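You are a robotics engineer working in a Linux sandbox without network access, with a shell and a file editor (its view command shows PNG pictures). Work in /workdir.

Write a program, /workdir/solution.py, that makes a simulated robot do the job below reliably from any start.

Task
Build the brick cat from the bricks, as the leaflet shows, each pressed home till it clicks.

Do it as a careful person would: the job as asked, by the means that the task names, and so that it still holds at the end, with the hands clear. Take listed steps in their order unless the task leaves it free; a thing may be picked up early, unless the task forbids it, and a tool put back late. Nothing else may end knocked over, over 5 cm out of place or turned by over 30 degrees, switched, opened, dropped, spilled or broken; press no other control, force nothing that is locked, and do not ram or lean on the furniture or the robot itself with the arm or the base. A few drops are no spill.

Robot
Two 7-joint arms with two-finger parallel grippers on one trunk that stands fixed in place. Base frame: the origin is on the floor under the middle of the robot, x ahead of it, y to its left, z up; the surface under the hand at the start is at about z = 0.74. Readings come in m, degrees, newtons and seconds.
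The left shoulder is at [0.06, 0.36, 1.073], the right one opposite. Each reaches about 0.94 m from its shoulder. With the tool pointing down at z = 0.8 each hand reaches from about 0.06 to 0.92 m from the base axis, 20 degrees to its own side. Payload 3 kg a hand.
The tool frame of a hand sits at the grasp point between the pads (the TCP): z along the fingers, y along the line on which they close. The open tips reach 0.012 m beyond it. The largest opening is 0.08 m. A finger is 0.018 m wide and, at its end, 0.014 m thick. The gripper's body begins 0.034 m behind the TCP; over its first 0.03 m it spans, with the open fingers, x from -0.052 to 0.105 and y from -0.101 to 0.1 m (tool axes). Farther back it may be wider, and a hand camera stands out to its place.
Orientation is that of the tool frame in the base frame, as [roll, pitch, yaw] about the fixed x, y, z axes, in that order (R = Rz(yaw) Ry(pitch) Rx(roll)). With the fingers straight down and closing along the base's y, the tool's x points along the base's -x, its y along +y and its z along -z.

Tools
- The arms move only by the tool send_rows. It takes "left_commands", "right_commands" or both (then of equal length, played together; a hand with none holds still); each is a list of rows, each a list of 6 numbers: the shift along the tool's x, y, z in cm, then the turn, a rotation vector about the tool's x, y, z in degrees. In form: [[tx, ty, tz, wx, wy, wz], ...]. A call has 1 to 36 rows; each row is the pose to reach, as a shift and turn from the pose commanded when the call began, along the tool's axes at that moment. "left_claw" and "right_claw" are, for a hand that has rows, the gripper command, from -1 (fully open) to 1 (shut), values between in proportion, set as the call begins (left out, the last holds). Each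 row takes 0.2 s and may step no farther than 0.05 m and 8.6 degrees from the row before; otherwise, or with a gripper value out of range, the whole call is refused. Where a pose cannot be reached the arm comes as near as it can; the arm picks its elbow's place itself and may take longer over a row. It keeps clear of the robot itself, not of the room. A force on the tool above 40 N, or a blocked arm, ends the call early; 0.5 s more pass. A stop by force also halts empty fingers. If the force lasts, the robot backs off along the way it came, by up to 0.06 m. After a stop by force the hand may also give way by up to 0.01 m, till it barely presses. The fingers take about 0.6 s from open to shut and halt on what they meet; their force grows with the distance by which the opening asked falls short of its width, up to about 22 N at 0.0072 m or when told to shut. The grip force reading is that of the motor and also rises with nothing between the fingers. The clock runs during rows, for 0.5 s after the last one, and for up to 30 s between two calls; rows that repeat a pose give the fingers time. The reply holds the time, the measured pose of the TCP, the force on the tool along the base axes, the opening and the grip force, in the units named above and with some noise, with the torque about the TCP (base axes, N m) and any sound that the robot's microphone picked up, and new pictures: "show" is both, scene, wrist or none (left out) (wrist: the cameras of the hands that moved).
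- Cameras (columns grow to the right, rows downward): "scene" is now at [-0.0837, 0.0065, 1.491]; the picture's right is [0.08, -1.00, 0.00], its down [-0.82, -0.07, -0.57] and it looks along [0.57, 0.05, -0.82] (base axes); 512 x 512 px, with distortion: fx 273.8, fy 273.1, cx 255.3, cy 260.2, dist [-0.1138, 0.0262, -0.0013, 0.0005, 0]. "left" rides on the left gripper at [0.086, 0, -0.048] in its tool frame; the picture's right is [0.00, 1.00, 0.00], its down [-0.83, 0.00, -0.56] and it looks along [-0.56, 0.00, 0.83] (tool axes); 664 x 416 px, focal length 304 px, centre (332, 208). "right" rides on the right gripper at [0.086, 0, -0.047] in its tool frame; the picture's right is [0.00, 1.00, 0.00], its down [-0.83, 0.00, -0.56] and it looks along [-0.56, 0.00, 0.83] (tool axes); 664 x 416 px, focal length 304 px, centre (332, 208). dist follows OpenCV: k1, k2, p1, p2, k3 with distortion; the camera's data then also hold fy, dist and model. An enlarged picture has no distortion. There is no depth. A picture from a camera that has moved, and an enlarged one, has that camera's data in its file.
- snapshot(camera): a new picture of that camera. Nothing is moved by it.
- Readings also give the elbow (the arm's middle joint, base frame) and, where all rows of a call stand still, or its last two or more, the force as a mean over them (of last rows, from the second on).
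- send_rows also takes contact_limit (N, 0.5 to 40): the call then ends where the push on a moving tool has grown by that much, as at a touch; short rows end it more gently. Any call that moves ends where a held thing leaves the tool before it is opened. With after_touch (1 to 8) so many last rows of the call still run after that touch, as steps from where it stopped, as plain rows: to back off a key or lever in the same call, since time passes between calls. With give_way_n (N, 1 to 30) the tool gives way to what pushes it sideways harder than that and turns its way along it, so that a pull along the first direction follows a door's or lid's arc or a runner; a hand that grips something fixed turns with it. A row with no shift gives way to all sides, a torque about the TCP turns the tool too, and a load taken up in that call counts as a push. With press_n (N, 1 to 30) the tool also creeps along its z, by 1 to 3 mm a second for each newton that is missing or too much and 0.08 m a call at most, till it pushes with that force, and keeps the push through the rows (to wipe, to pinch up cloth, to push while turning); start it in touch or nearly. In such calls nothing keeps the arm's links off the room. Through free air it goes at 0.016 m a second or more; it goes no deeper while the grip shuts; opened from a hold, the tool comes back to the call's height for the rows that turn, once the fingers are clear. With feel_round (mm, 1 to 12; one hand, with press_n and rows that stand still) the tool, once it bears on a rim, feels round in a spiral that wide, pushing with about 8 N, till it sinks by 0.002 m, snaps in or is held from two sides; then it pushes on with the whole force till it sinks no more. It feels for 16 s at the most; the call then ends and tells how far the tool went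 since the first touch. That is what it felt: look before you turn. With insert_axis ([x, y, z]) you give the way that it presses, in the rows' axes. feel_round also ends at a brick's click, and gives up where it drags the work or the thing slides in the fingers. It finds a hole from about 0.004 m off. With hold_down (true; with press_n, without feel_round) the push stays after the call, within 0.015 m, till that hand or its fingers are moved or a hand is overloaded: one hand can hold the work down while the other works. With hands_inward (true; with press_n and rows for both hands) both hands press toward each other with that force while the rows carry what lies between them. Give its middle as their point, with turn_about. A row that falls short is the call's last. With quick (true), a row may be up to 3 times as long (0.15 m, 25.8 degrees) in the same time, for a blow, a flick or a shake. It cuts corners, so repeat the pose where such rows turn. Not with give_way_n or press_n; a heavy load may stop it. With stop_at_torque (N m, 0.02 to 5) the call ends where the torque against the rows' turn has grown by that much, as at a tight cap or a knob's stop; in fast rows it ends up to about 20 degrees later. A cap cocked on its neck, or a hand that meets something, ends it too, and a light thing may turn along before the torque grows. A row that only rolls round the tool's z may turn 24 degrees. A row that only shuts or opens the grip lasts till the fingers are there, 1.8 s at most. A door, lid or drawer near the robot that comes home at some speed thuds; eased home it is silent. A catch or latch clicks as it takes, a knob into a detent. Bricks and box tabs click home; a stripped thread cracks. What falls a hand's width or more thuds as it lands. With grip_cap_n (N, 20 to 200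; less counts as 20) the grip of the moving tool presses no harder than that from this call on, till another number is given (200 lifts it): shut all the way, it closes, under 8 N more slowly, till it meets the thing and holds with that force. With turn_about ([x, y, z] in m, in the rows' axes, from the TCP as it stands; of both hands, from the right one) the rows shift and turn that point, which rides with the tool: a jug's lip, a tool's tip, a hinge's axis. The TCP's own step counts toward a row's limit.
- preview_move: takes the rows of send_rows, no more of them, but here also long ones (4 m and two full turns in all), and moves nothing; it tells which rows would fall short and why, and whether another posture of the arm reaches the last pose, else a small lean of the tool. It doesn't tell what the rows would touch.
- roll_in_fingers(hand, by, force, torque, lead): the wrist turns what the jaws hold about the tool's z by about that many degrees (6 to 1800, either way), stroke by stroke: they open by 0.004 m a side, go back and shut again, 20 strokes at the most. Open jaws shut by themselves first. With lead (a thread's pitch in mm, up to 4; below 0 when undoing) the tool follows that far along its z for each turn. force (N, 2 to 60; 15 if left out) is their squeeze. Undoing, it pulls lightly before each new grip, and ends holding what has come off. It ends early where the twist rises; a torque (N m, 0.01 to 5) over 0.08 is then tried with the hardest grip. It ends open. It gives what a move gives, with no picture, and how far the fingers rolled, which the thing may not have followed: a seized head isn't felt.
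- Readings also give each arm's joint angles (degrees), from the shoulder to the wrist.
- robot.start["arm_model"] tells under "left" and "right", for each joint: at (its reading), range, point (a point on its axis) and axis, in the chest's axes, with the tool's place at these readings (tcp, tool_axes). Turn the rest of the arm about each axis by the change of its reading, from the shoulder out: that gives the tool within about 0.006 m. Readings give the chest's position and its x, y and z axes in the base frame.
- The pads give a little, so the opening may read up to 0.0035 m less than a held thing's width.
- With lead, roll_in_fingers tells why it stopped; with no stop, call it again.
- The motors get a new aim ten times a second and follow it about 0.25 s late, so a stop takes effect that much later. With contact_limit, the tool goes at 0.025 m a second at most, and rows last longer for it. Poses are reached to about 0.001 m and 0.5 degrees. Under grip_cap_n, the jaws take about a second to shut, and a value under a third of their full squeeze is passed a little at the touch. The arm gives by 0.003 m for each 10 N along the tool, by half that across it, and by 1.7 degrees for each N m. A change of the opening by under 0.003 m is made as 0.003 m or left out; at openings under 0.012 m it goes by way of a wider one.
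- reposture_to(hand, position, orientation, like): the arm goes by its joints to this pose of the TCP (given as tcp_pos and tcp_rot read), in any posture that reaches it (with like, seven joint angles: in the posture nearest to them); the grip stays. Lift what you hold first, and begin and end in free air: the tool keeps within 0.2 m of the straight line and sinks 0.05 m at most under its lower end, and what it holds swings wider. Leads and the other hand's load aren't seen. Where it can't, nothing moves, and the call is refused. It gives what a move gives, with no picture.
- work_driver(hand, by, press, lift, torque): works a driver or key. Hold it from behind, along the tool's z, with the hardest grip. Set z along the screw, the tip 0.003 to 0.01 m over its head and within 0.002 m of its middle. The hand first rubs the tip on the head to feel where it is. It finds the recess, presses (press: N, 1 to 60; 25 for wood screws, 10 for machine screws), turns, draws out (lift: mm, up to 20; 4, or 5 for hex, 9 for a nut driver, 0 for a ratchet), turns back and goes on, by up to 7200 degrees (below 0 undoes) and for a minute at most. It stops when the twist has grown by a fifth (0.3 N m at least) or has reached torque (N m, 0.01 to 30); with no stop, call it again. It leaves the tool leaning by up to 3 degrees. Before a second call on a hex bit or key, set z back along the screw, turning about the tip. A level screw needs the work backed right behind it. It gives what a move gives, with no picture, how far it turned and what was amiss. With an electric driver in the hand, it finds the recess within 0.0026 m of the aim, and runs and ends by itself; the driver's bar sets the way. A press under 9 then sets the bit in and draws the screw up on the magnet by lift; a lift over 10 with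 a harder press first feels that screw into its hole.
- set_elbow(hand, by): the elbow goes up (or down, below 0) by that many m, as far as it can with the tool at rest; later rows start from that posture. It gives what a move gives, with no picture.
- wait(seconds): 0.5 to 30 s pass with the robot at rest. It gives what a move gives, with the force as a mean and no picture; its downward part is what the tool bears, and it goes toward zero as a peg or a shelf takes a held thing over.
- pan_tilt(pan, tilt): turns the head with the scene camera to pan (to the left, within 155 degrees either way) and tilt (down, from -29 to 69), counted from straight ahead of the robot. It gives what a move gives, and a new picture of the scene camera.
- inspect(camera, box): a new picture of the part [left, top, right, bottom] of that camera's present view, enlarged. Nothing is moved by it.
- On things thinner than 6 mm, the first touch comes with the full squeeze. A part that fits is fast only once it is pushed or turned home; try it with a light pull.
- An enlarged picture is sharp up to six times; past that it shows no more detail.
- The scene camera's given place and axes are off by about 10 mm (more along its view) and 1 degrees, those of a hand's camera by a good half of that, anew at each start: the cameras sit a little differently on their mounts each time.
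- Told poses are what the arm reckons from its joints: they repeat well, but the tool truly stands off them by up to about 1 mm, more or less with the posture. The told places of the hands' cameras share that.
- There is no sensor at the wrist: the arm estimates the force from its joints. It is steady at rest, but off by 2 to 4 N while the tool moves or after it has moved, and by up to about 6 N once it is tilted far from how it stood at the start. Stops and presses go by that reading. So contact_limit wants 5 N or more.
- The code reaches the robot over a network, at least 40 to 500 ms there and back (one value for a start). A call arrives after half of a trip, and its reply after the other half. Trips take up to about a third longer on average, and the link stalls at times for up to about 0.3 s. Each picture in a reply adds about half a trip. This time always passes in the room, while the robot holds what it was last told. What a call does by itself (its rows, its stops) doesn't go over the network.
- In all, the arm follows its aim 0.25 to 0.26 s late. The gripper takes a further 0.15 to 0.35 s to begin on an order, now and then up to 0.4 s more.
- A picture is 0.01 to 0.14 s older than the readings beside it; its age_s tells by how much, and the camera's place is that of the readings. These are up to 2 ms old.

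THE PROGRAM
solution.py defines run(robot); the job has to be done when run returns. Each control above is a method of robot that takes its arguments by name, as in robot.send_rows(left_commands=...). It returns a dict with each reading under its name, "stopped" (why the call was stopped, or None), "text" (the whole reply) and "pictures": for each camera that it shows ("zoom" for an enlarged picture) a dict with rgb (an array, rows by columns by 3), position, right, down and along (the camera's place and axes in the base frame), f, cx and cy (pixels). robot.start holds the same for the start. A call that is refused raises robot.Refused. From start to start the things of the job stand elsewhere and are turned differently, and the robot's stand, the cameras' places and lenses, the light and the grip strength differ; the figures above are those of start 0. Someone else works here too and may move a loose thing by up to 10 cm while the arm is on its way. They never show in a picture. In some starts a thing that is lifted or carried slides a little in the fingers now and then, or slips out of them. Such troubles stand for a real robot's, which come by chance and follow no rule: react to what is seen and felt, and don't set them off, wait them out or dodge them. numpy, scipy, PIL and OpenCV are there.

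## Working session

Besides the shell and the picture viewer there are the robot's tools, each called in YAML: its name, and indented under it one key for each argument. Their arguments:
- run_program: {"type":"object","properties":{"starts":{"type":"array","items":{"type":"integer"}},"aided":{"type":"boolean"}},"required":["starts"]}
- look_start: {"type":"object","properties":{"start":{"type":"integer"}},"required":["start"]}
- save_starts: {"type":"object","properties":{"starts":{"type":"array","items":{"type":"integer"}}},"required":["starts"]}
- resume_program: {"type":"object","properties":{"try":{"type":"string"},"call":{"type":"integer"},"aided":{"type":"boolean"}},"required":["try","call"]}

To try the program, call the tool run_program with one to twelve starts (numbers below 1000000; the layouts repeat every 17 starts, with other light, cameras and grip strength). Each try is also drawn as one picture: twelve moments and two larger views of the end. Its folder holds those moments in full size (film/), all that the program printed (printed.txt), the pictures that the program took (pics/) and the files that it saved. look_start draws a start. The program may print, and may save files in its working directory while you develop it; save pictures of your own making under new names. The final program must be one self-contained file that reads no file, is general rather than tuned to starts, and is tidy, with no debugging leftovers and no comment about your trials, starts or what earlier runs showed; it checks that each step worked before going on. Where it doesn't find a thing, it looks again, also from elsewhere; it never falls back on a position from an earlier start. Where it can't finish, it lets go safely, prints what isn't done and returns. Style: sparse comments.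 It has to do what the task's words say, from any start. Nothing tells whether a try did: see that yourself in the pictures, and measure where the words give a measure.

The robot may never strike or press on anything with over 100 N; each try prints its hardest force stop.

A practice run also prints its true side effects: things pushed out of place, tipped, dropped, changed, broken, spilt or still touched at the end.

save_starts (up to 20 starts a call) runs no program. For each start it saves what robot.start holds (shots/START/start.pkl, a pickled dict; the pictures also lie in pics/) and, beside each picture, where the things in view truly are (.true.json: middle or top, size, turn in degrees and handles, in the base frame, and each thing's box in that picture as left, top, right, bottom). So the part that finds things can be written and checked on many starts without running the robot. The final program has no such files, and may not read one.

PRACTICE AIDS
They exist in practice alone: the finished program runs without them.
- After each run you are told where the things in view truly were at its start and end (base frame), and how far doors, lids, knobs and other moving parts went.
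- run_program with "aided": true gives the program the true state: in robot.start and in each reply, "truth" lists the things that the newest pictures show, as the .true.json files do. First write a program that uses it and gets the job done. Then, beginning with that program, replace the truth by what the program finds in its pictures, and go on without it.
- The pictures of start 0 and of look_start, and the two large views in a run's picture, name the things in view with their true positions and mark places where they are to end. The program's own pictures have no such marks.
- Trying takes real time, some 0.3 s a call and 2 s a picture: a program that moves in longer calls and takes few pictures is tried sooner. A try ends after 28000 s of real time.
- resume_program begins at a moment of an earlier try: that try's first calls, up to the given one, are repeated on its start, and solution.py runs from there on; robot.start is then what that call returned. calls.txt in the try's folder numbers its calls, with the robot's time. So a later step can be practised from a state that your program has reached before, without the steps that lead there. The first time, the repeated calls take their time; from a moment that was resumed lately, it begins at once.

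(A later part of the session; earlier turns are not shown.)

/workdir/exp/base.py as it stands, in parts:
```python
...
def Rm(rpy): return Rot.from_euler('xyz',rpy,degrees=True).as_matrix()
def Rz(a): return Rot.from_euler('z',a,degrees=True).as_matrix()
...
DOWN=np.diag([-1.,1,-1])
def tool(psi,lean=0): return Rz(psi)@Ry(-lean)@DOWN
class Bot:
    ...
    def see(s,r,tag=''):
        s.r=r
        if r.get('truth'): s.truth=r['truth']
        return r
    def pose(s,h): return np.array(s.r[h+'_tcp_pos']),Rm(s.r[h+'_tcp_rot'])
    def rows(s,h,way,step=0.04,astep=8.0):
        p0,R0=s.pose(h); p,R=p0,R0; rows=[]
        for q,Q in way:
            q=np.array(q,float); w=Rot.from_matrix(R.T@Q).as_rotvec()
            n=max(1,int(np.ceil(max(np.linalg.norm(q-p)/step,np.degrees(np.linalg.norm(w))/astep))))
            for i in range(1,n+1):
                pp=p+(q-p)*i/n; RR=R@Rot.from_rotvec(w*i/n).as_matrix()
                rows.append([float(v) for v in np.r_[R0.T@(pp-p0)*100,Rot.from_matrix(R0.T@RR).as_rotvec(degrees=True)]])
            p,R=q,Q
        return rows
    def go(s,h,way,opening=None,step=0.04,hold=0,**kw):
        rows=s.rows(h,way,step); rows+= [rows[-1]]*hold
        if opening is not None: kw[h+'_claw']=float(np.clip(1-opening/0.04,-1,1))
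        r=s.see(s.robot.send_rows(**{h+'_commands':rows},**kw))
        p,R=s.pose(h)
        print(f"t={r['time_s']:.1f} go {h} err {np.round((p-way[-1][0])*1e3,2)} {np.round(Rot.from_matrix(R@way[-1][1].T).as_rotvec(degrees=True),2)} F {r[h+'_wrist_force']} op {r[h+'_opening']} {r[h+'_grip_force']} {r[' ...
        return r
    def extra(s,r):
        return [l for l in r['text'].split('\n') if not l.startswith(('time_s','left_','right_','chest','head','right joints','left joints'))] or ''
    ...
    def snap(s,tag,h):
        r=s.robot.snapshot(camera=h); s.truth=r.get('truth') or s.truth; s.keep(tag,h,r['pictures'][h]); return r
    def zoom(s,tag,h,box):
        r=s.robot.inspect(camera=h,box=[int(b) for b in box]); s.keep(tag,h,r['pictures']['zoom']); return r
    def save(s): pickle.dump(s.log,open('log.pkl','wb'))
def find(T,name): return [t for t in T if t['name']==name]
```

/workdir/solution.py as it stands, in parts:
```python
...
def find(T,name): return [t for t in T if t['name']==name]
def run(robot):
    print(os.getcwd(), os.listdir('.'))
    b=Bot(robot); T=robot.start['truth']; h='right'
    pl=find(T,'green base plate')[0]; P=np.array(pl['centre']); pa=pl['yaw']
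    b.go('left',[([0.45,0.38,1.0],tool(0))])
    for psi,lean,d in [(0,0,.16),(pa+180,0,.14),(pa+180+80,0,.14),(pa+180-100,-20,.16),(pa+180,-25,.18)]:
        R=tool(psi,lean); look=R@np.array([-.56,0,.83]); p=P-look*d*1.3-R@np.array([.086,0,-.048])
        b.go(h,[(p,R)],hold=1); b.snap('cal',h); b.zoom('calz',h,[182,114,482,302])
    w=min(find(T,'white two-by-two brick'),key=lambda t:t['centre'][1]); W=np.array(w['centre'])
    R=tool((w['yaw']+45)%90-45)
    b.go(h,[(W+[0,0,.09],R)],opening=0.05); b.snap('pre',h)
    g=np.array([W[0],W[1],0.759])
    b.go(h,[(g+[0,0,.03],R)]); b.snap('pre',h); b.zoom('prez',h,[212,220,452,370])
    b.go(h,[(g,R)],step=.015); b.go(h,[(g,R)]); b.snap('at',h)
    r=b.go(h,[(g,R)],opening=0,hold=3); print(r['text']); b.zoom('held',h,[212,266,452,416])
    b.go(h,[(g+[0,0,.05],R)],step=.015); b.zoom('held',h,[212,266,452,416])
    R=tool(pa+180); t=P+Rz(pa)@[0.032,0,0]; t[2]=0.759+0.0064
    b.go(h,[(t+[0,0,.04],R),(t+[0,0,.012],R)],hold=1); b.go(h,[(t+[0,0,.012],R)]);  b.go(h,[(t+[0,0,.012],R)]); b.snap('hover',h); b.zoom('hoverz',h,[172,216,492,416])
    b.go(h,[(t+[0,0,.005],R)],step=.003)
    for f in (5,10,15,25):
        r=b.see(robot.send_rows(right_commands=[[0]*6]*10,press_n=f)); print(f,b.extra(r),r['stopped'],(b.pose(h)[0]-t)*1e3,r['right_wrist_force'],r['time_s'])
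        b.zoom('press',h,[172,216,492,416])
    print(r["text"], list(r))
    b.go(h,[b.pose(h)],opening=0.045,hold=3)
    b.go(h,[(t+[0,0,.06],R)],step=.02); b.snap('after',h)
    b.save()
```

View /workdir/runs/005_start5/film.png

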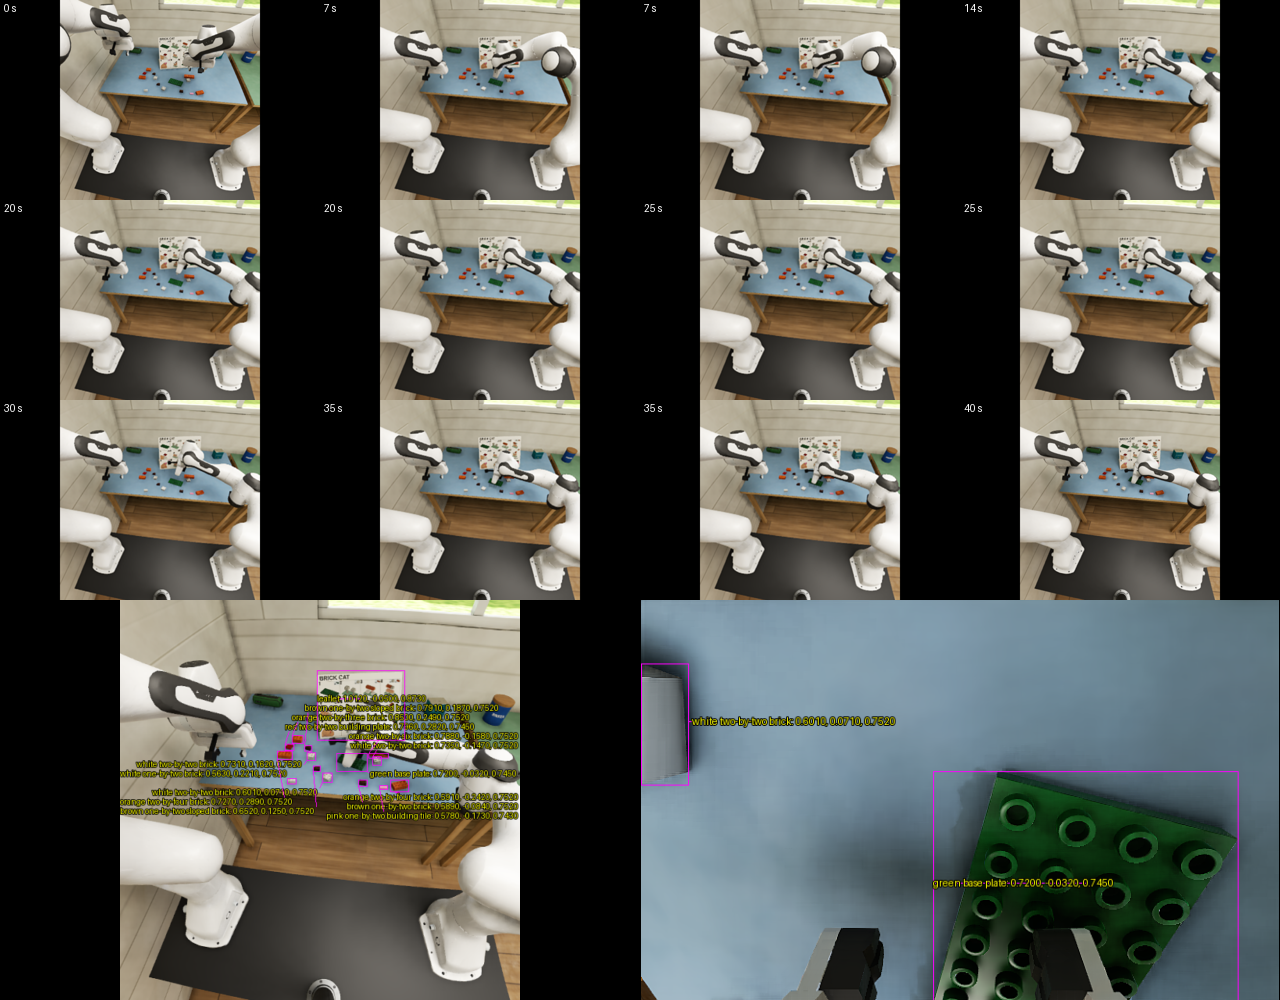

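```bash
cd /workdir; python3 - <<'E'
s=open('exp/base.py').read()
old=s[s.index("    def rows("):s.index("    def go(")]
new='''    def split(s,h,p,R):
        z=R[:,2]; ax=np.cross([0,0,-1.],z); n=np.linalg.norm(ax)
        tilt=ax/n*np.arctan2(n,-z[2]) if n>1e-9 else np.zeros(3)
        Y=Rot.from_rotvec(-tilt).as_matrix()@R@DOWN
        sg=1 if h=='left' else -1
        mid=np.degrees(np.arctan2(p[1]-0.36*sg,p[0]-0.06))-45*sg
        psi=(np.degrees(np.arctan2(Y[1,0],Y[0,0]))-mid+180)%360-180+mid
        return np.r_[p,np.degrees(tilt[:2]),psi]
    def rows(s,h,way,step=0.04,astep=8.0):
        p0,R0=s.pose(h); a=s.split(h,p0,R0); rows=[]
        for q,Q in way:
            b=s.split(h,np.array(q,float),Q)
            n=max(1,int(np.ceil(max(np.linalg.norm((b-a)[:3])/step,np.linalg.norm((b-a)[3:])/astep))))
            for i in range(1,n+1):
                c=a+(b-a)*i/n; RR=Rot.from_rotvec([c[3],c[4],0],degrees=True).as_matrix()@Rz(c[5])@DOWN
                rows.append([float(v) for v in np.r_[R0.T@(c[:3]-p0)*100,Rot.from_matrix(R0.T@RR).as_rotvec(degrees=True)]])
            a=b
        return rows
'''
s=s.replace(old,new)
s=s.replace("        p,R=s.pose(h)\n        print(","        p,R=s.pose(h)\n        print(").replace("        return r\n    def extra","        if 'out of reach' in r['text']: s.save(); raise SystemExit\n        return r\n    def extra").replace("raise SystemExit","raise RuntimeError('reach')")
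open('exp/base.py','w').write(s)
t=open('solution.py').read(); t=t[t.index('def run(robot)'):].replace("; print(r['text'])","").replace('''    print(r["text"], list(r))\n''','    print(list(r))\n')
open('solution.py','w').write(s+t)
E
```

```text
(no output)
```

run_program:
  starts: [5]
  aided: true

```text
start 5: the program ran to its end; ended at 52 s after 45 calls; force stops 0; side effects: none; picture: runs/006_start5/film.png
truly, at the start (base frame, m): green base plate middle [0.701, -0.032, 0.745], turned -108.0 degrees; white two-by-two brick middle [0.735, -0.147, 0.752], turned 106.0 degrees; white two-by-two brick middle [0.601, 0.071, 0.752], turned 63.0 degrees; orange two-by-six brick middle [0.788, -0.158, 0.752], turned 90.0 degrees; orange two-by-four brick middle [0.591, -0.242, 0.752], turned 111.0 degrees; white two-by-two brick middle [0.731, 0.162, 0.752], turned 80.0 degrees; red two-by-two building plate middle [0.796, 0.282, 0.745], turned 72.0 degrees; brown one-by-two brick middle [0.589, -0.084, 0.752], turned 84.0 degrees; orange two-by-three brick middle [0.85, 0.249, 0.752], turned 85.0 degrees; white one-by-two brick middle [0.563, 0.221, 0.752], turned 97.0 degrees; orange two-by-four brick middle [0.727, 0.289, 0.752], turned -92.0 degrees; pink one-by-two building tile middle [0.578, -0.173, 0.743], turned -85.0 degrees; brown one-by-two sloped brick middle [0.652, 0.125, 0.752], turned 84.0 degrees; brown one-by-two sloped brick middle [0.791, 0.187, 0.752], turned 75.0 degrees
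truly, at the end (base frame, m): green base plate middle [0.706, -0.032, 0.745], turned -106.0 degrees; white two-by-two brick middle [0.658, -0.128, 0.752], turned 104.0 degrees; white two-by-two brick middle [0.601, 0.071, 0.752], turned 63.0 degrees; orange two-by-six brick middle [0.788, -0.158, 0.752], turned 90.0 degrees; orange two-by-four brick middle [0.591, -0.242, 0.752], turned 111.0 degrees; white two-by-two brick middle [0.731, 0.162, 0.752], turned 80.0 degrees; red two-by-two building plate middle [0.796, 0.282, 0.745], turned 72.0 degrees; brown one-by-two brick middle [0.589, -0.084, 0.752], turned 84.0 degrees; orange two-by-three brick middle [0.85, 0.249, 0.752], turned 85.0 degrees; white one-by-two brick middle [0.563, 0.221, 0.752], turned 97.0 degrees; orange two-by-four brick middle [0.727, 0.289, 0.752], turned -92.0 degrees; pink one-by-two building tile middle [0.578, -0.173, 0.743], turned -85.0 degrees; brown one-by-two sloped brick middle [0.652, 0.125, 0.752], turned 84.0 degrees; brown one-by-two sloped brick middle [0.791, 0.187, 0.752], turned 75.0 degrees; leaflet middle [1.012, -0.05, 0.873], turned -78.0 degrees
/workdir/runs/006_start5 ['.link', 'solution.py', 'printed.txt', 'pics']
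t=1.6 go left err [-0.3  0.2  0. ] [-0.  -0.2 -0. ] F [-0.6, 1.2, 1.6] op 0.08 0.0  
t=3.4 go right err [-0.22  1.3  -0.54] [-0. -0.  0.] F [1.0, 0.1, -0.4] op 0.08 0.1  
t=6.5 go right err [-0.08 -0.26  0.54] [0. 0. 0.] F [1.7, -0.9, -1.5] op 0.08 0.0  
t=9.8 go right err [ 0.44 -0.83  0.24] [-0.14 -0.04 -0.  ] F [1.1, 0.7, -0.3] op 0.08 0.1  
t=15.6 go right err [-0.25  0.77 -0.45] [ 0.17 -0.09  0.03] F [1.7, -0.5, -0.2] op 0.08 0.0  
t=19.7 go right err [-0.48 -0.25 -0.26] [0.  0.  0.2] F [1.9, -1.2, 0.1] op 0.08 0.0  
t=22.7 go right err [-0.2 -0.6  0.5] [-0.05  0.19 -0.4 ] F [0.9, -1.3, 0.5] op 0.05 0.0  
t=24.0 go right err [0.5 1.  0.7] [-0.03  0.1   0.2 ] F [1.1, -0.1, -0.3] op 0.05 0.0  
t=25.7 go right err [ 0.2 -0.3 -0.2] [-0.03  0.1   0.2 ] F [2.1, 0.1, -0.8] op 0.05 0.1  
t=26.5 go right err [-0.2 -0.8 -0.4] [-0.04 -0.22 -0.2 ] F [1.7, -0.8, -1.2] op 0.05 0.0  
t=28.2 go right err [-0.4  0.5 -0.3] [-0.04 -0.22 -0.2 ] F [1.7, -0.2, -0.7] op 0.0 29.7  
t=30.0 go right err [0.2 0.2 0. ] [-0.08  0.29  0.3 ] F [1.7, -1.2, -1.2] op 0.0 29.5  
t=32.8 go right err [ 0.59 -0.07  1.1 ] [ 0.25 -0.19 -0.  ] F [1.3, -0.9, 0.3] op 0.0 29.7  
t=33.6 go right err [ 0.19 -0.07 -0.1 ] [ 0.25 -0.19 -0.  ] F [1.1, -0.9, -0.3] op 0.0 29.4  
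t=34.6 go right err [-0.71  0.03 -0.7 ] [-0.32  0.31 -0.  ] F [1.5, -0.1, -0.9] op 0.0 29.1  
t=36.3 go right err [-0.11  0.23  0.2 ] [ 0.29 -0.09 -0.  ] F [0.7, -0.1, 0.3] op 0.0 29.2  
5  None [ 0.78854382  0.03380852 -1.8       ] [0.5, 0.3, 4.0] 38.9
10  None [ 0.78854382  0.03380852 -1.8       ] [0.1, -0.6, 8.9] 41.8
15  None [ 1.38854382  0.83380852 -1.8       ] [-3.0, -1.6, 16.1] 44.6
25  None [ 1.78854382  0.93380852 -1.8       ] [-5.0, -1.6, 25.1] 47.5
['stopped', 'text', 'time_s', 'left_tcp_pos', 'left_tcp_rot', 'left_wrist_force', 'left_mean force', 'left_torque', 'left_opening', 'left_grip_force', 'left_joint angles', 'left_elbow', 'right_tcp_pos', 'right_tcp_rot', 'right_wrist_force', 'right_mean force', 'right_torque', 'right_opening', 'right_grip_force', 'right_joint angles', 'right_elbow', "right joints allow a turn about the tool's z of", 'chest position', 'chest axes', 'head pan, tilt', 'truth', 'pictures']
t=50.6 go right err [0.7 0.  0.1] [-0.06  0.13 -0.1 ] F [0.0, 0.5, -1.3] op 0.0454 0.1  
t=52.1 go right err [ -2.21  -0.97 -14.6 ] [-0.35  0.22 -0.1 ] F [2.8, 0.3, -1.4] op 0.0454 0.1
```

```bash
cd /workdir; cat > sheet.py <<'E'
import sys,pickle,cv2,numpy as np
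def sheet(ims,out,cols=2,scale=1.0):
    ims=[cv2.resize(i,None,fx=scale,fy=scale,interpolation=cv2.INTER_AREA) for i in ims]
    h=max(i.shape[0] for i in ims); w=max(i.shape[1] for i in ims)
    ims=[cv2.copyMakeBorder(i,0,h-i.shape[0],0,w-i.shape[1],cv2.BORDER_CONSTANT) for i in ims]
    while len(ims)%cols: ims.append(ims[0]*0)
    cv2.imwrite(out,np.vstack([np.hstack(ims[i:i+cols]) for i in range(0,len(ims),cols)]))
if __name__=='__main__':
    L=pickle.load(open(sys.argv[1]+'/log.pkl','rb'))
    idx=[int(a) for a in sys.argv[2].split(',')]
    sheet([np.ascontiguousarray(L[i]['pic']['rgb'][...,::-1]) for i in idx],'pics/s.png',int(sys.argv[3]) if len(sys.argv)>3 else 2,float(sys.argv[4]) if len(sys.argv)>4 else 1)
E
python3 sheet.py runs/006_start5 2,3,10,13,16,17; python3 -c "
import pickle,numpy as np
from exp.base import *
for i,l in enumerate(pickle.load(open('runs/006_start5/log.pkl','rb'))):
    p=l['pic']; R=Rm(l['rot']); C=np.c_[p['right'],p['down'],p['along']]
    print(i,l['tag'],np.round(R.T@(p['position']-l['pos'])*1e3,2),np.round(R.T@p['along'],4),p['f'],p['cx'],p['cy'],[t['centre'] for t in l['truth'] if t['name'].startswith('white two')][:1])
"
```

```text
0 cal [ 85.7  -0.1 -48.7] [-0.5625 -0.0011  0.8268] 303.9 332.0 208.0 [[0.735, -0.147, 0.752]]
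1 calz [ 85.7  -0.3 -48.6] [-0.5625 -0.0011  0.8267] 672.4 332.0 208.0 [[0.735, -0.147, 0.752]]
2 cal [ 86.14   0.4  -48.1 ] [-5.611e-01 -2.000e-04  8.277e-01] 303.9 332.0 208.0 [[0.735, -0.147, 0.752]]
3 calz [ 86.08   0.53 -48.2 ] [-5.612e-01 -5.000e-04  8.277e-01] 672.4 332.0 208.0 [[0.735, -0.147, 0.752]]
4 cal [ 86.02   0.26 -47.75] [-5.632e-01 -3.000e-04  8.263e-01] 303.9 332.0 208.0 [[0.735, -0.147, 0.752]]
5 calz [ 86.02   0.26 -47.65] [-5.632e-01 -6.000e-04  8.263e-01] 672.4 332.0 208.0 [[0.735, -0.147, 0.752]]
6 cal [ 85.73  -0.61 -48.19] [-5.614e-01 -2.000e-04  8.276e-01] 303.9 332.0 208.0 [[0.735, -0.147, 0.752]]
7 calz [ 85.69  -0.7  -48.2 ] [-5.616e-01  2.000e-04  8.274e-01] 672.4 332.0 208.0 [[0.735, -0.147, 0.752]]
8 cal [ 86.51   0.26 -48.15] [-0.5613 -0.      0.8276] 303.9 332.0 208.0 [[0.735, -0.147, 0.752]]
9 calz [ 86.56   0.26 -48.24] [-5.616e-01 -1.000e-04  8.275e-01] 672.4 332.0 208.0 [[0.735, -0.147, 0.752]]
10 pre [ 8.572e+01  1.000e-02 -4.780e+01] [-5.623e-01  1.000e-04  8.269e-01] 303.9 332.0 208.0 [[0.735, -0.147, 0.752]]
11 pre [ 8.598e+01  7.000e-02 -4.785e+01] [-5.612e-01 -6.000e-04  8.277e-01] 303.9 332.0 208.0 [[0.67, -0.132, 0.752]]
12 prez [ 86.13  -0.1  -47.75] [-5.613e-01 -7.000e-04  8.276e-01] 840.7 332.0 -32.7 [[0.67, -0.132, 0.752]]
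13 at [ 85.89   0.26 -48.2 ] [-5.608e-01  5.000e-04  8.280e-01] 303.9 332.0 208.0 [[0.658, -0.128, 0.752]]
14 held [ 86.1  -0.1 -47.9] [-5.611e-01  1.000e-04  8.278e-01] 840.7 332.0 -159.5 [[0.658, -0.128, 0.752]]
15 held [ 86.12  -0.42 -48.15] [-0.5625 -0.      0.8269] 840.7 332.0 -159.5 [[0.658, -0.128, 0.752]]
16 hover [ 85.94   0.53 -48.5 ] [-5.613e-01 -7.000e-04  8.277e-01] 303.9 332.0 208.0 [[0.658, -0.128, 0.752]]
17 hoverz [ 85.91   0.12 -48.4 ] [-5.612e-01 -7.000e-04  8.277e-01] 630.5 332.0 -15.6 [[0.658, -0.128, 0.752]]
18 press [ 85.97   0.17 -47.7 ] [-0.5617  0.0011  0.8273] 630.5 332.0 -15.6 [[0.658, -0.128, 0.752]]
19 press [ 86.01   0.18 -47.6 ] [-0.5621  0.0016  0.8271] 630.5 332.0 -15.6 [[0.658, -0.128, 0.752]]
20 press [ 85.99  -0.26 -47.95] [-0.5608  0.0011  0.8279] 630.5 332.0 -15.6 [[0.658, -0.128, 0.752]]
21 press [ 8.602e+01 -2.000e-02 -4.785e+01] [-5.619e-01 -5.000e-04  8.272e-01] 630.5 332.0 -15.6 [[0.658, -0.128, 0.752]]
22 after [ 86.01   0.17 -48.3 ] [-0.5621 -0.      0.827 ] 303.9 332.0 208.0 [[0.658, -0.128, 0.752]]
```

View /workdir/pics/s.png

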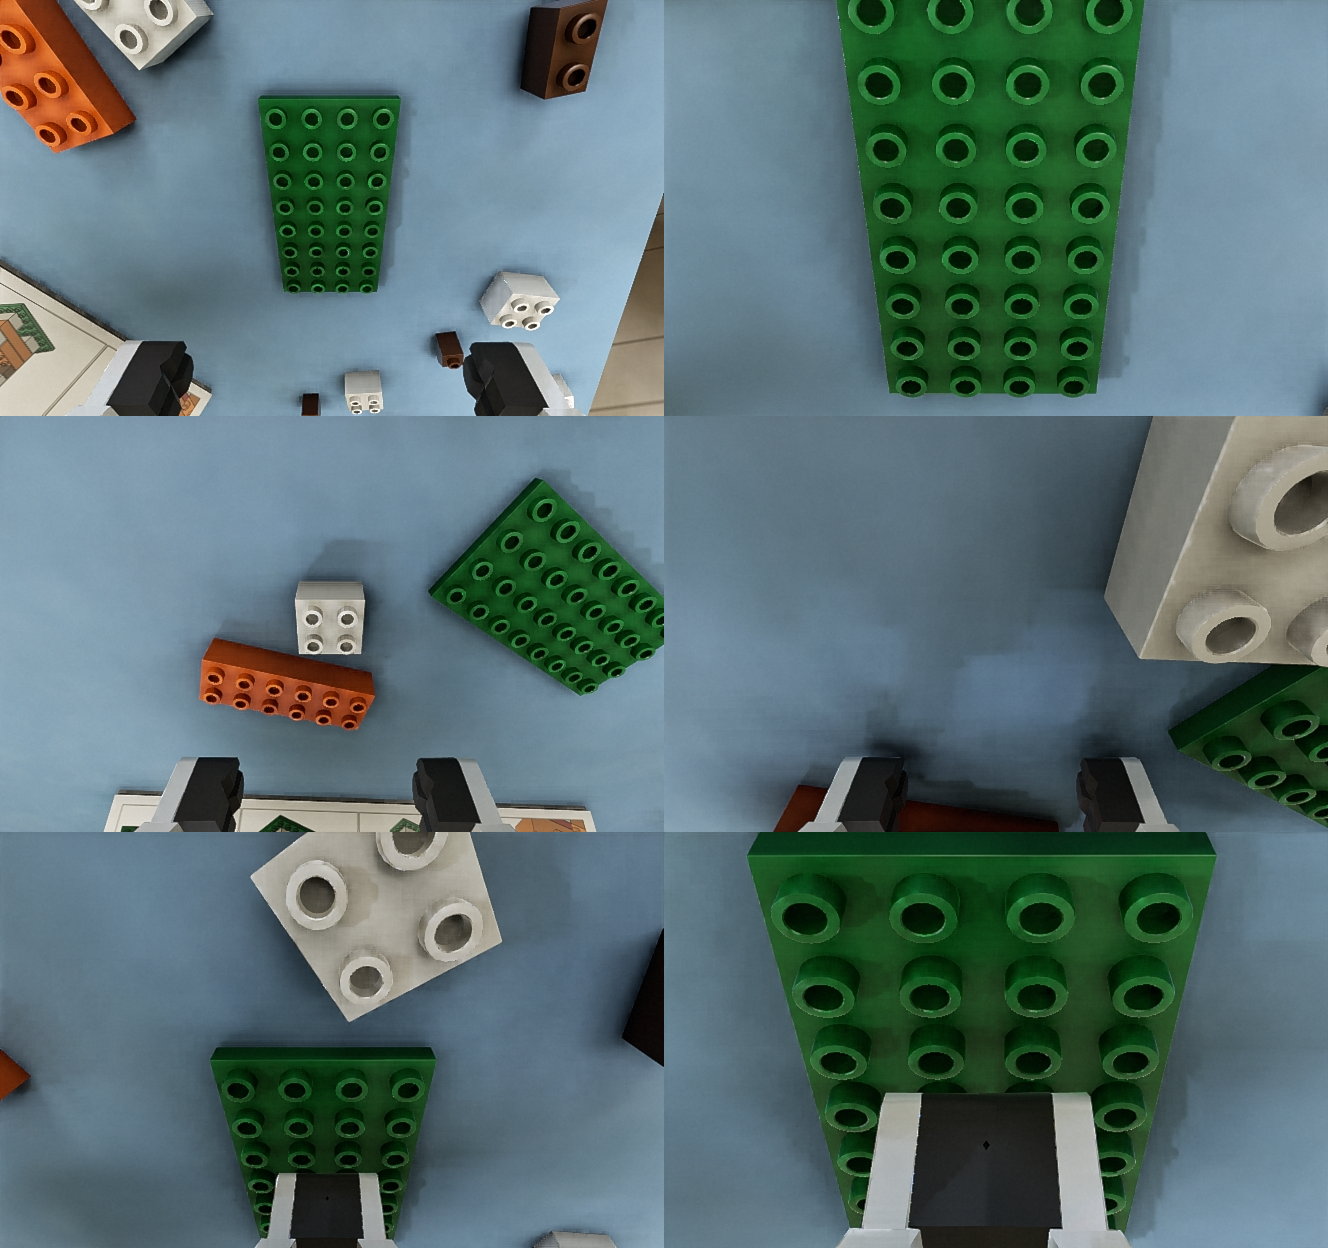

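save_starts:
  starts: [17,18,19,20,21,22,23,24,25,26,27,28,29,30,31,32,33,34,35,36]

```text
shots/17: start.pkl, pics/000_scene.true.json, pics/000_right.true.json, pics/000_left.true.json
shots/18: start.pkl, pics/000_scene.true.json, pics/000_right.true.json, pics/000_left.true.json
shots/19: start.pkl, pics/000_scene.true.json, pics/000_right.true.json, pics/000_left.true.json
shots/20: start.pkl, pics/000_scene.true.json, pics/000_right.true.json, pics/000_left.true.json
shots/21: start.pkl, pics/000_scene.true.json, pics/000_right.true.json, pics/000_left.true.json
shots/22: start.pkl, pics/000_scene.true.json, pics/000_right.true.json, pics/000_left.true.json
shots/23: start.pkl, pics/000_scene.true.json, pics/000_right.true.json, pics/000_left.true.json
shots/24: start.pkl, pics/000_scene.true.json, pics/000_right.true.json, pics/000_left.true.json
shots/25: start.pkl, pics/000_scene.true.json, pics/000_right.true.json, pics/000_left.true.json
shots/26: start.pkl, pics/000_scene.true.json, pics/000_right.true.json, pics/000_left.true.json
shots/27: start.pkl, pics/000_scene.true.json, pics/000_right.true.json, pics/000_left.true.json
shots/28: start.pkl, pics/000_scene.true.json, pics/000_right.true.json, pics/000_left.true.json
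shots/29: start.pkl, pics/000_scene.true.json, pics/000_right.true.json, pics/000_left.true.json
shots/30: start.pkl, pics/000_scene.true.json, pics/000_right.true.json, pics/000_left.true.json
shots/31: start.pkl, pics/000_scene.true.json, pics/000_right.true.json, pics/000_left.true.json
shots/32: start.pkl, pics/000_scene.true.json, pics/000_right.true.json, pics/000_left.true.json
shots/33: start.pkl, pics/000_scene.true.json, pics/000_right.true.json, pics/000_left.true.json
shots/34: start.pkl, pics/000_scene.true.json, pics/000_right.true.json, pics/000_left.true.json
shots/35: start.pkl, pics/000_scene.true.json, pics/000_right.true.json, pics/000_left.true.json
shots/36: start.pkl, pics/000_scene.true.json, pics/000_right.true.json, pics/000_left.true.json
```

```bash
cd /workdir; python3 - <<'E'
import cv2,numpy as np,json
ims=[cv2.resize(cv2.imread(f'shots/{s}/pics/000_left.png'),(332,208),interpolation=cv2.INTER_AREA) for s in range(17,37)]
cv2.imwrite('pics/sheet.png',np.vstack([np.hstack(ims[i*5:i*5+5]) for i in range(4)]))
for s in (0,17,34,1,18,35):
    T=json.load(open(f'shots/{s}/pics/000_scene.true.json'))['things']; print(s,[(t['centre'],t['yaw']) for t in T[:3]])
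E
```

```text
0 [([0.742, 0.012, 0.745], -93.0), ([0.607, -0.114, 0.752], 96.0), ([0.581, 0.075, 0.752], 66.0)]
17 [([0.742, 0.012, 0.745], -93.0), ([0.607, -0.114, 0.752], 96.0), ([0.581, 0.075, 0.752], 66.0)]
34 [([0.742, 0.012, 0.745], -93.0), ([0.607, -0.114, 0.752], 96.0), ([0.581, 0.075, 0.752], 66.0)]
1 [([0.692, -0.029, 0.745], -107.0), ([0.788, -0.029, 0.752], 86.0), ([0.68, 0.076, 0.752], 82.0)]
18 [([0.692, -0.029, 0.745], -107.0), ([0.788, -0.029, 0.752], 86.0), ([0.68, 0.076, 0.752], 82.0)]
35 [([0.692, -0.029, 0.745], -107.0), ([0.788, -0.029, 0.752], 86.0), ([0.68, 0.076, 0.752], 82.0)]
```

View /workdir/pics/sheet.png

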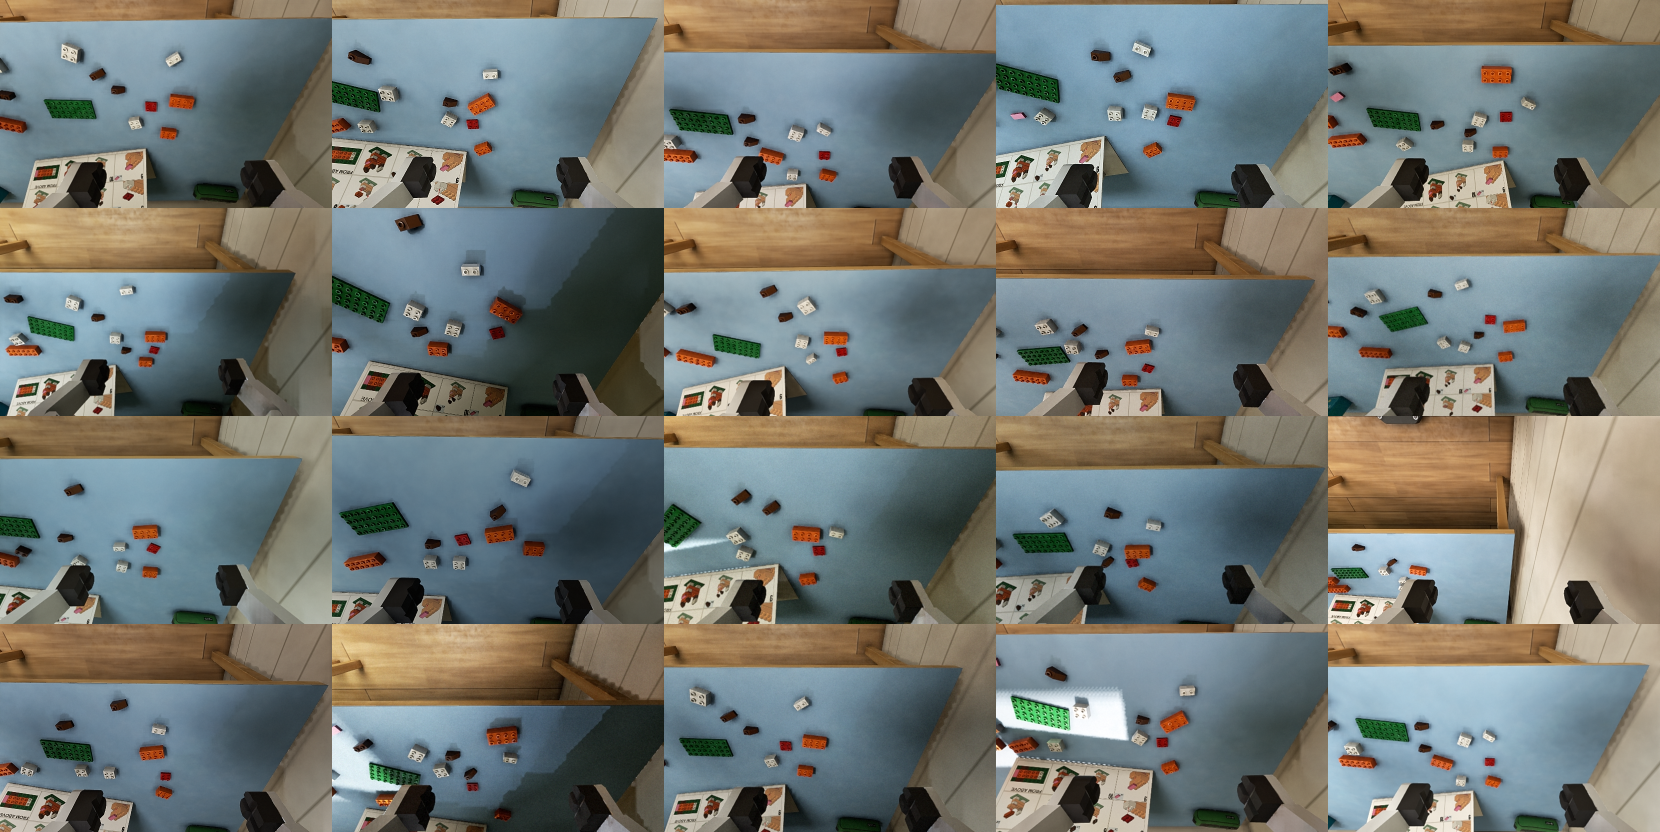

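```bash
cd /workdir; cat > exp/aided.py <<'E'
STEPS=[('white two-by-two brick','right',.032,0,6.4,0,7),('white two-by-two brick','left',-.032,0,6.4,0,7),
('orange two-by-six brick','right',0,0,25.6,0,5),('orange two-by-four brick','right',-.016,0,44.8,0,5),('white two-by-two brick','left',.032,0,44.8,0,5),
('red two-by-two building plate','left',.032,0,64,0,1.2),('brown one-by-two brick','right',-.04,0,64,90,5),('orange two-by-three brick','left',.04,0,70.4,0,5),
('white one-by-two brick','left',-.04,0,83.2,90,5),('orange two-by-four brick','left',.032,0,89.6,90,7),('pink one-by-two building tile','right',.056,0,89.6,90,1.2),
('brown one-by-two sloped brick','left',.032,.024,108.8,0,7),('brown one-by-two sloped brick','left',.032,-.024,108.8,0,7)]
def run(robot):
    b=Bot(robot)
    try: go(b,robot)
    finally: b.save()
def go(b,robot):
    SG={'left':1,'right':-1}
    park=lambda h:(np.array([0.5,0.33*SG[h],0.98]),tool(0))
    for h in ('left','right'):
        R=tool(0,-20); b.go(h,[(np.array([0.66,0.2*SG[h],1.04])-R@[.086,0,-.048],R)],hold=1); r=b.snap('survey',h)
        b.go(h,[park(h)])
    print([k for k in r])
    T=b.see(robot.pan_tilt(pan=0,tilt=42))['truth']; print(len(T))
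    pl=find(T,'green base plate')[0]
    last=None; T=list(T)
    for k,(name,h,u,v,z,rot,tip) in enumerate(STEPS):
        if last and last!=h: b.go(last,[park(last)])
        last=h
        c=[t for t in find(T,name)]; w=max(c,key=lambda t:t['centre'][1]*SG[h]); T.remove(w)
        def gp(w):
            psi=w['yaw']+rot; psi=(psi-90*-SG[h]+90)%180-90+90*-SG[h]
            R=tool(psi); g=np.array([*w['centre'][:2],0.74+tip/1e3+.012])
            if 'tile' in name: g+=R[:,0]*.004
            return g,R
        def relook(w):
            c=find(b.truth,name); 
            return min(c,key=lambda t:np.linalg.norm(np.subtract(t['centre'],w['centre']))) if c else w
        wd=0.016 if 'sloped' in name else 0.064 if k==9 else 0.032
        g,R=gp(w); p=b.pose(h)[0]
        print('---',k,name)
        b.go(h,[([*p[:2],0.92],b.pose(h)[1]),([*g[:2],0.92],R),(g+[0,0,.07],R)],opening=wd+.016); b.snap(f'pre{k}',h)
        for _ in range(4):
            w=relook(w); g,R=gp(w); b.go(h,[(g+[0,0,.035],R)],hold=2); b.snap(f'near{k}',h)
            w2=relook(w)
            if w2['centre']==w['centre']: break
            print('moved',w2); b.go(h,[(g+[0,0,.08],R)],hold=2); b.snap(f'pre{k}',h)
        b.go(h,[(g,R)],step=.012); b.go(h,[(g,R)],opening=0,hold=2); b.snap(f'grip{k}',h)
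        def tp():
            P=np.array(pl['centre']); pa=pl['yaw']; t=P+Rz(pa)@[u,v,0]; t[2]=.74+(z+tip)/1e3+.012
            R=tool(pa+(180 if h=='right' else 0))
            if 'tile' in name: t+=R[:,0]*.004
            return t,R
        t,R2=tp(); top=max(t[2]+.025,0.74+z/1e3+.06)
        b.go(h,[([*g[:2],top],R),([*t[:2],top],R2)]); b.snap(f'over{k}',h); pl=(find(b.truth,pl['name'])+[pl])[0]; t,R=tp()
        b.go(h,[(t+[0,0,.009],R)],step=.015); b.snap(f'hover{k}',h); b.zoom(f'hoverz{k}',h,[182,228,482,416])
        b.go(h,[(t+[0,0,.0045],R)],step=.003)
        ok=False
        for kw in (dict(press_n=8),dict(press_n=20),dict(press_n=20,feel_round=3)):
            r=b.see(robot.send_rows(**{h+'_commands':[[0]*6]*6},**kw)); print(kw,b.extra(r),r['stopped'],np.round((b.pose(h)[0]-t)*1e3,1),r[h+'_wrist_force'],r['time_s'])
            if 'click' in r['text']: ok=True; break
        b.zoom(f'press{k}',h,[182,228,482,416])
        r=b.see(robot.wait(seconds=.5)); print('wait',np.round((b.pose(h)[0]-t)*1e3,1),r[h+'_wrist_force'],b.extra(r))
        b.go(h,[b.pose(h)],opening=wd+.01,hold=2)
        b.go(h,[(t+[0,0,.05],R)],step=.02); b.snap(f'after{k}',h); print([(x['centre'],x['yaw'],x['tilt']) for x in find(b.truth,name)+find(b.truth,pl['name'])])
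        if not ok: break
    b.go(h,[park(h)])
E
cat exp/base.py exp/aided.py > solution.py
```

```text
(no output)
```

run_program:
  starts: [17]
  aided: true

```text
start 17: the program ran to its end; ended at 107 s after 72 calls; force stops 0; side effects: none; picture: runs/008_start17/film.png
truly, at the start (base frame, m): green base plate middle [0.742, 0.012, 0.745], turned -93.0 degrees; white two-by-two brick middle [0.607, -0.114, 0.752], turned 96.0 degrees; white two-by-two brick middle [0.581, 0.075, 0.752], turned 66.0 degrees; orange two-by-six brick middle [0.787, -0.196, 0.752], turned 70.0 degrees; orange two-by-four brick middle [0.711, -0.271, 0.752], turned 79.0 degrees; white two-by-two brick middle [0.789, 0.192, 0.752], turned 101.0 degrees; red two-by-two building plate middle [0.735, 0.241, 0.745], turned 86.0 degrees; brown one-by-two brick middle [0.688, -0.137, 0.752], turned 78.0 degrees; orange two-by-three brick middle [0.835, 0.289, 0.752], turned 80.0 degrees; white one-by-two brick middle [0.597, 0.302, 0.752], turned 121.0 degrees; orange two-by-four brick middle [0.714, 0.325, 0.752], turned -99.0 degrees; pink one-by-two building tile middle [0.636, -0.257, 0.743], turned -81.0 degrees; brown one-by-two sloped brick middle [0.677, 0.161, 0.752], turned 83.0 degrees; brown one-by-two sloped brick middle [0.633, 0.119, 0.752], turned 112.0 degrees
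truly, at the end (base frame, m): green base plate middle [0.746, 0.016, 0.745], turned -93.0 degrees; white two-by-two brick middle [0.745, -0.016, 0.758], turned 87.0 degrees; white two-by-two brick middle [0.581, 0.075, 0.752], turned 66.0 degrees; orange two-by-six brick middle [0.746, 0.016, 0.78], turned 87.0 degrees; orange two-by-four brick middle [0.711, -0.271, 0.752], turned 79.0 degrees; white two-by-two brick middle [0.748, 0.048, 0.758], turned 87.0 degrees; red two-by-two building plate middle [0.735, 0.241, 0.745], turned 86.0 degrees; brown one-by-two brick middle [0.688, -0.137, 0.752], turned 78.0 degrees; orange two-by-three brick middle [0.835, 0.289, 0.752], turned 80.0 degrees; white one-by-two brick middle [0.597, 0.302, 0.752], turned 121.0 degrees; orange two-by-four brick middle [0.714, 0.325, 0.752], turned -99.0 degrees; pink one-by-two building tile middle [0.636, -0.257, 0.743], turned -81.0 degrees; brown one-by-two sloped brick middle [0.677, 0.161, 0.752], turned 83.0 degrees; brown one-by-two sloped brick middle [0.633, 0.119, 0.752], turned 112.0 degrees
left err [-0.77 -0.16  0.7 ] [ 0.09 -0.21 -0.3 ] F [0.3, -0.6, 3.5] op 0.0307 32.2  
t=44.3 go left err [ 0.23 -0.16  1.3 ] [-0.02 -0.3   0.2 ] F [0.5, -0.7, 5.7] op 0.0307 32.0  
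{'press_n': 8}  None [ 0.4 -0.2  5.8] [-0.5, -1.2, 8.0] 46.0
{'press_n': 20}  None [ 2.1 -0.5  5.9] [-2.3, 0.3, 18.3] 47.8
{'press_n': 20, 'feel_round': 3} ['the left tool went since the first touch: [0.0004, -0.0008, -0.0041]', 'heard: click', 'stopped in row 6 (left hand): it sank and bears again, or is held from two sides; the commanded pose is now the measured one'] stopped in row 6 (left hand): it sank and bears again, or is held from two sides; the commanded pose is now the measured one [ 2.3 -1.2  1.7] [0.2, -2.2, 0.3] 60.0
wait [ 2.3 -1.2  1.7] [-0.1, -2.2, 0.2] 
t=62.7 go left err [0. 0. 0.] [0. 0. 0.] F [0.0, -2.2, 0.2] op 0.0416 0.0  
t=63.9 go left err [ 0.13  0.24 -0.5 ] [-0.09  0.11 -0.1 ] F [-0.3, -2.8, 0.4] op 0.0416 0.0  
[([0.744, -0.019, 0.758], 86.0, 0), ([0.581, 0.075, 0.752], 66.0, 0), ([0.748, 0.044, 0.758], 86.0, 0), ([0.746, 0.013, 0.745], -93.0, 0)]
t=66.9 go left err [-1.1 -0.9 -0.3] [ 0.1 -0.1  0.1] F [-0.6, -2.3, 0.8] op 0.0416 0.0  
--- 2 orange two-by-six brick
t=70.3 go right err [0.4 0.7 1.5] [-0.09  0.03  0.1 ] F [-0.9, -0.4, 0.4] op 0.0478 0.0  
t=71.6 go right err [-0.7  0.  -0.7] [-0.06  0.13  0.1 ] F [0.1, -1.9, -1.1] op 0.0478 0.0  
t=72.8 go right err [ 0.3 -0.1 -0.1] [-0.06  0.13  0.1 ] F [-1.1, -1.8, -0.4] op 0.0478 0.1  
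t=74.5 go right err [ 0.5 -0.4  0.3] [ 0.27 -0.42 -0.4 ] F [-0.6, -0.7, 1.7] op 0.0309 31.8  
t=76.9 go right err [-0.7  1.  -0.7] [-0.18  0.31 -0.1 ] F [-0.2, -0.6, -1.0] op 0.0307 31.3  
t=78.2 go right err [ 0.1 -0.6  0.5] [-0.11 -0.29  0.4 ] F [-1.5, -1.5, 0.3] op 0.0307 31.3  
t=79.4 go right err [ 0.7 -0.1  3.5] [ 0.01  0.1  -0.1 ] F [-0.7, -1.6, 7.8] op 0.0307 31.8  
{'press_n': 8}  None [ 0.7 -0.1  8. ] [-0.5, -1.7, 7.4] 81.2
{'press_n': 20}  None [1.  0.5 7.8] [-5.0, -4.5, 19.6] 83.0
{'press_n': 20, 'feel_round': 3} ['the right tool went since the first touch: [-0.0017, 0.0027, -0.0012]'] None [-0.7  3.2  6.6] [-1.9, -1.6, 7.6] 99.7
wait [0.2 3.3 6.5] [-3.1, -2.3, 7.3] 
t=102.7 go right err [ 0.  -0.1  0. ] [-0.1  0.  -0. ] F [-1.4, -2.2, -0.5] op 0.0419 0.1  
t=103.8 go right err [-1.2 -1.2 -5.2] [-0.01 -0.1  -1.1 ] F [-1.3, -0.5, -0.7] op 0.0419 0.0  
[([0.746, 0.016, 0.78], 87.0, 1), ([0.746, 0.016, 0.745], -93.0, 0)]
t=107.0 go right err [ 0.7 -0.2  1.3] [-0.2  0.2  0.1] F [-1.6, -1.7, -0.8] op 0.0419 0.1
```

```bash
cd /workdir; head -32 runs/008_start17/printed.txt | cut -c1-330; python3 -c "
import pickle
print([(i,l['tag']) for i,l in enumerate(pickle.load(open('runs/008_start17/log.pkl','rb')))])"; python3 sheet.py runs/008_start17 7,8,15,16,23,24
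```

```text
t=2.1 go left err [ 0.   -0.1   0.42] [ 0.   0.1 -0. ] F [0.0, -2.8, 1.9] op 0.0801 0.1  
t=4.2 go left err [-0.9  0.8 -0.6] [-0.  -0.4 -0.2] F [0.4, -3.8, 0.9] op 0.0801 0.1  
t=5.9 go right err [0.1  0.1  0.62] [-0.  -0.1 -0.1] F [-0.2, -0.7, 0.1] op 0.0801 0.0  
t=8.0 go right err [ 0.  -0.8 -0.3] [ 0.2 -0.4  0.2] F [-0.7, -1.0, 0.3] op 0.0801 0.1  
['stopped', 'text', 'taken', 'truth', 'pictures']
14
--- 0 white two-by-two brick
t=13.1 go right err [ 0.3 -0.1 -0.3] [-0.31  0.07 -0.1 ] F [-1.7, 0.3, 1.4] op 0.0481 0.0  
t=14.4 go right err [-0.3 -0.5 -0.4] [ 0.19  0.12 -0.1 ] F [0.4, 0.1, -0.5] op 0.0481 0.1  
t=15.6 go right err [0.2 0.5 0.4] [ 0.19  0.12 -0.1 ] F [0.5, -1.7, 1.1] op 0.0481 0.0  
t=17.3 go right err [0.5 0.1 0.5] [-0.27 -0.33  0.3 ] F [1.5, -1.1, 3.1] op 0.0307 32.2  
t=19.3 go right err [-0.23 -0.84 -0.6 ] [-0.19  0.11 -0.2 ] F [0.9, -1.3, 1.1] op 0.0307 31.6  
t=20.6 go right err [ 0.17  0.56 -0.1 ] [ 0.29 -0.22 -0.2 ] F [-0.8, -0.9, -0.2] op 0.0307 32.2  
t=21.8 go right err [-0.03 -0.44  0.4 ] [0.31 0.28 0.3 ] F [-1.2, -1.0, -1.2] op 0.0307 32.3  
{'press_n': 8}  None [1.  0.2 3.3] [-3.0, -3.2, 8.4] 23.5
{'press_n': 20} ['heard: click'] None [2.1 1.  0.4] [-6.2, -4.4, 19.5] 25.3
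wait [2.2 1.  0.4] [-5.9, -4.3, 19.5] 
t=28.6 go right err [ 0.2 -0.1  0. ] [0. 0. 0.] F [-0.7, -2.0, -0.8] op 0.0419 0.0  
t=29.7 go right err [ -2.63  -1.14 -13.1 ] [-0.1  0.   0.3] F [0.0, 0.2, -1.1] op 0.0419 0.0  
[([0.743, -0.018, 0.758], 87.0, 0), ([0.581, 0.075, 0.752], 66.0, 0), ([0.789, 0.192, 0.752], 101.0, 0), ([0.744, 0.014, 0.745], -93.0, 0)]
t=32.6 go right err [-1.4  0.2 -0.7] [ 0.5  0.1 -0.5] F [1.3, -0.1, -0.9] op 0.0419 0.1  
--- 1 white two-by-two brick
t=36.1 go left err [1.1 1.2 1.2] [-0.16 -0.23  0.2 ] F [0.0, -2.8, 2.4] op 0.0481 0.1  
t=37.4 go left err [-0.7  0.3 -0.7] [-0.14  0.18 -0.2 ] F [-1.1, -0.8, 2.6] op 0.0481 0.1  
t=38.7 go left err [0.2 0.  0.2] [0.37 0.18 0.3 ] F [-0.6, -0.3, 2.8] op 0.0481 0.1  
t=39.8 go left err [-0.4 -0.5  0.2] [-0.16 -0.23 -0.2 ] F [0.1, -1.8, 1.4] op 0.0309 32.2  
t=41.8 go left err [ 1.13 -0.06 -0.6 ] [0.02 0.3  0.2 ] F [0.4, 1.0, 1.5] op 0.0307 31.7  
t=43.1 go left err [-0.77 -0.16  0.7 ] [ 0.09 -0.21 -0.3 ] F [0.3, -0.6, 3.5] op 0.0307 32.2  
t=44.3 go left err [ 0.23 -0.16  1.3 ] [-0.02 -0.3   0.2 ] F [0.5, -0.7, 5.7] op 0.0307 32.0  
{'press_n': 8}  None [ 0.4 -0.2  5.8] [-0.5, -1.2, 8.0] 46.0
{'press_n': 20}  None [ 2.1 -0.5  5.9] [-2.3, 0.3, 18.3] 47.8
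{'press_n': 20, 'feel_round': 3} ['the left tool went since the first touch: [0.0004, -0.0008, -0.0041]', 'heard: click', 'stopped in row 6 (left hand): it sank and bears again, or is held from two sides; the commanded pose is now the measured one'] stopped in row 6 (left hand): it sank and bears again, or is held from two sides
[(0, 'survey'), (1, 'survey'), (2, 'pre0'), (3, 'near0'), (4, 'grip0'), (5, 'over0'), (6, 'hover0'), (7, 'hoverz0'), (8, 'press0'), (9, 'after0'), (10, 'pre1'), (11, 'near1'), (12, 'grip1'), (13, 'over1'), (14, 'hover1'), (15, 'hoverz1'), (16, 'press1'), (17, 'after1'), (18, 'pre2'), (19, 'near2'), (20, 'grip2'), (21, 'over2'), (22, 'hover2'), (23, 'hoverz2'), (24, 'press2'), (25, 'after2')]
```

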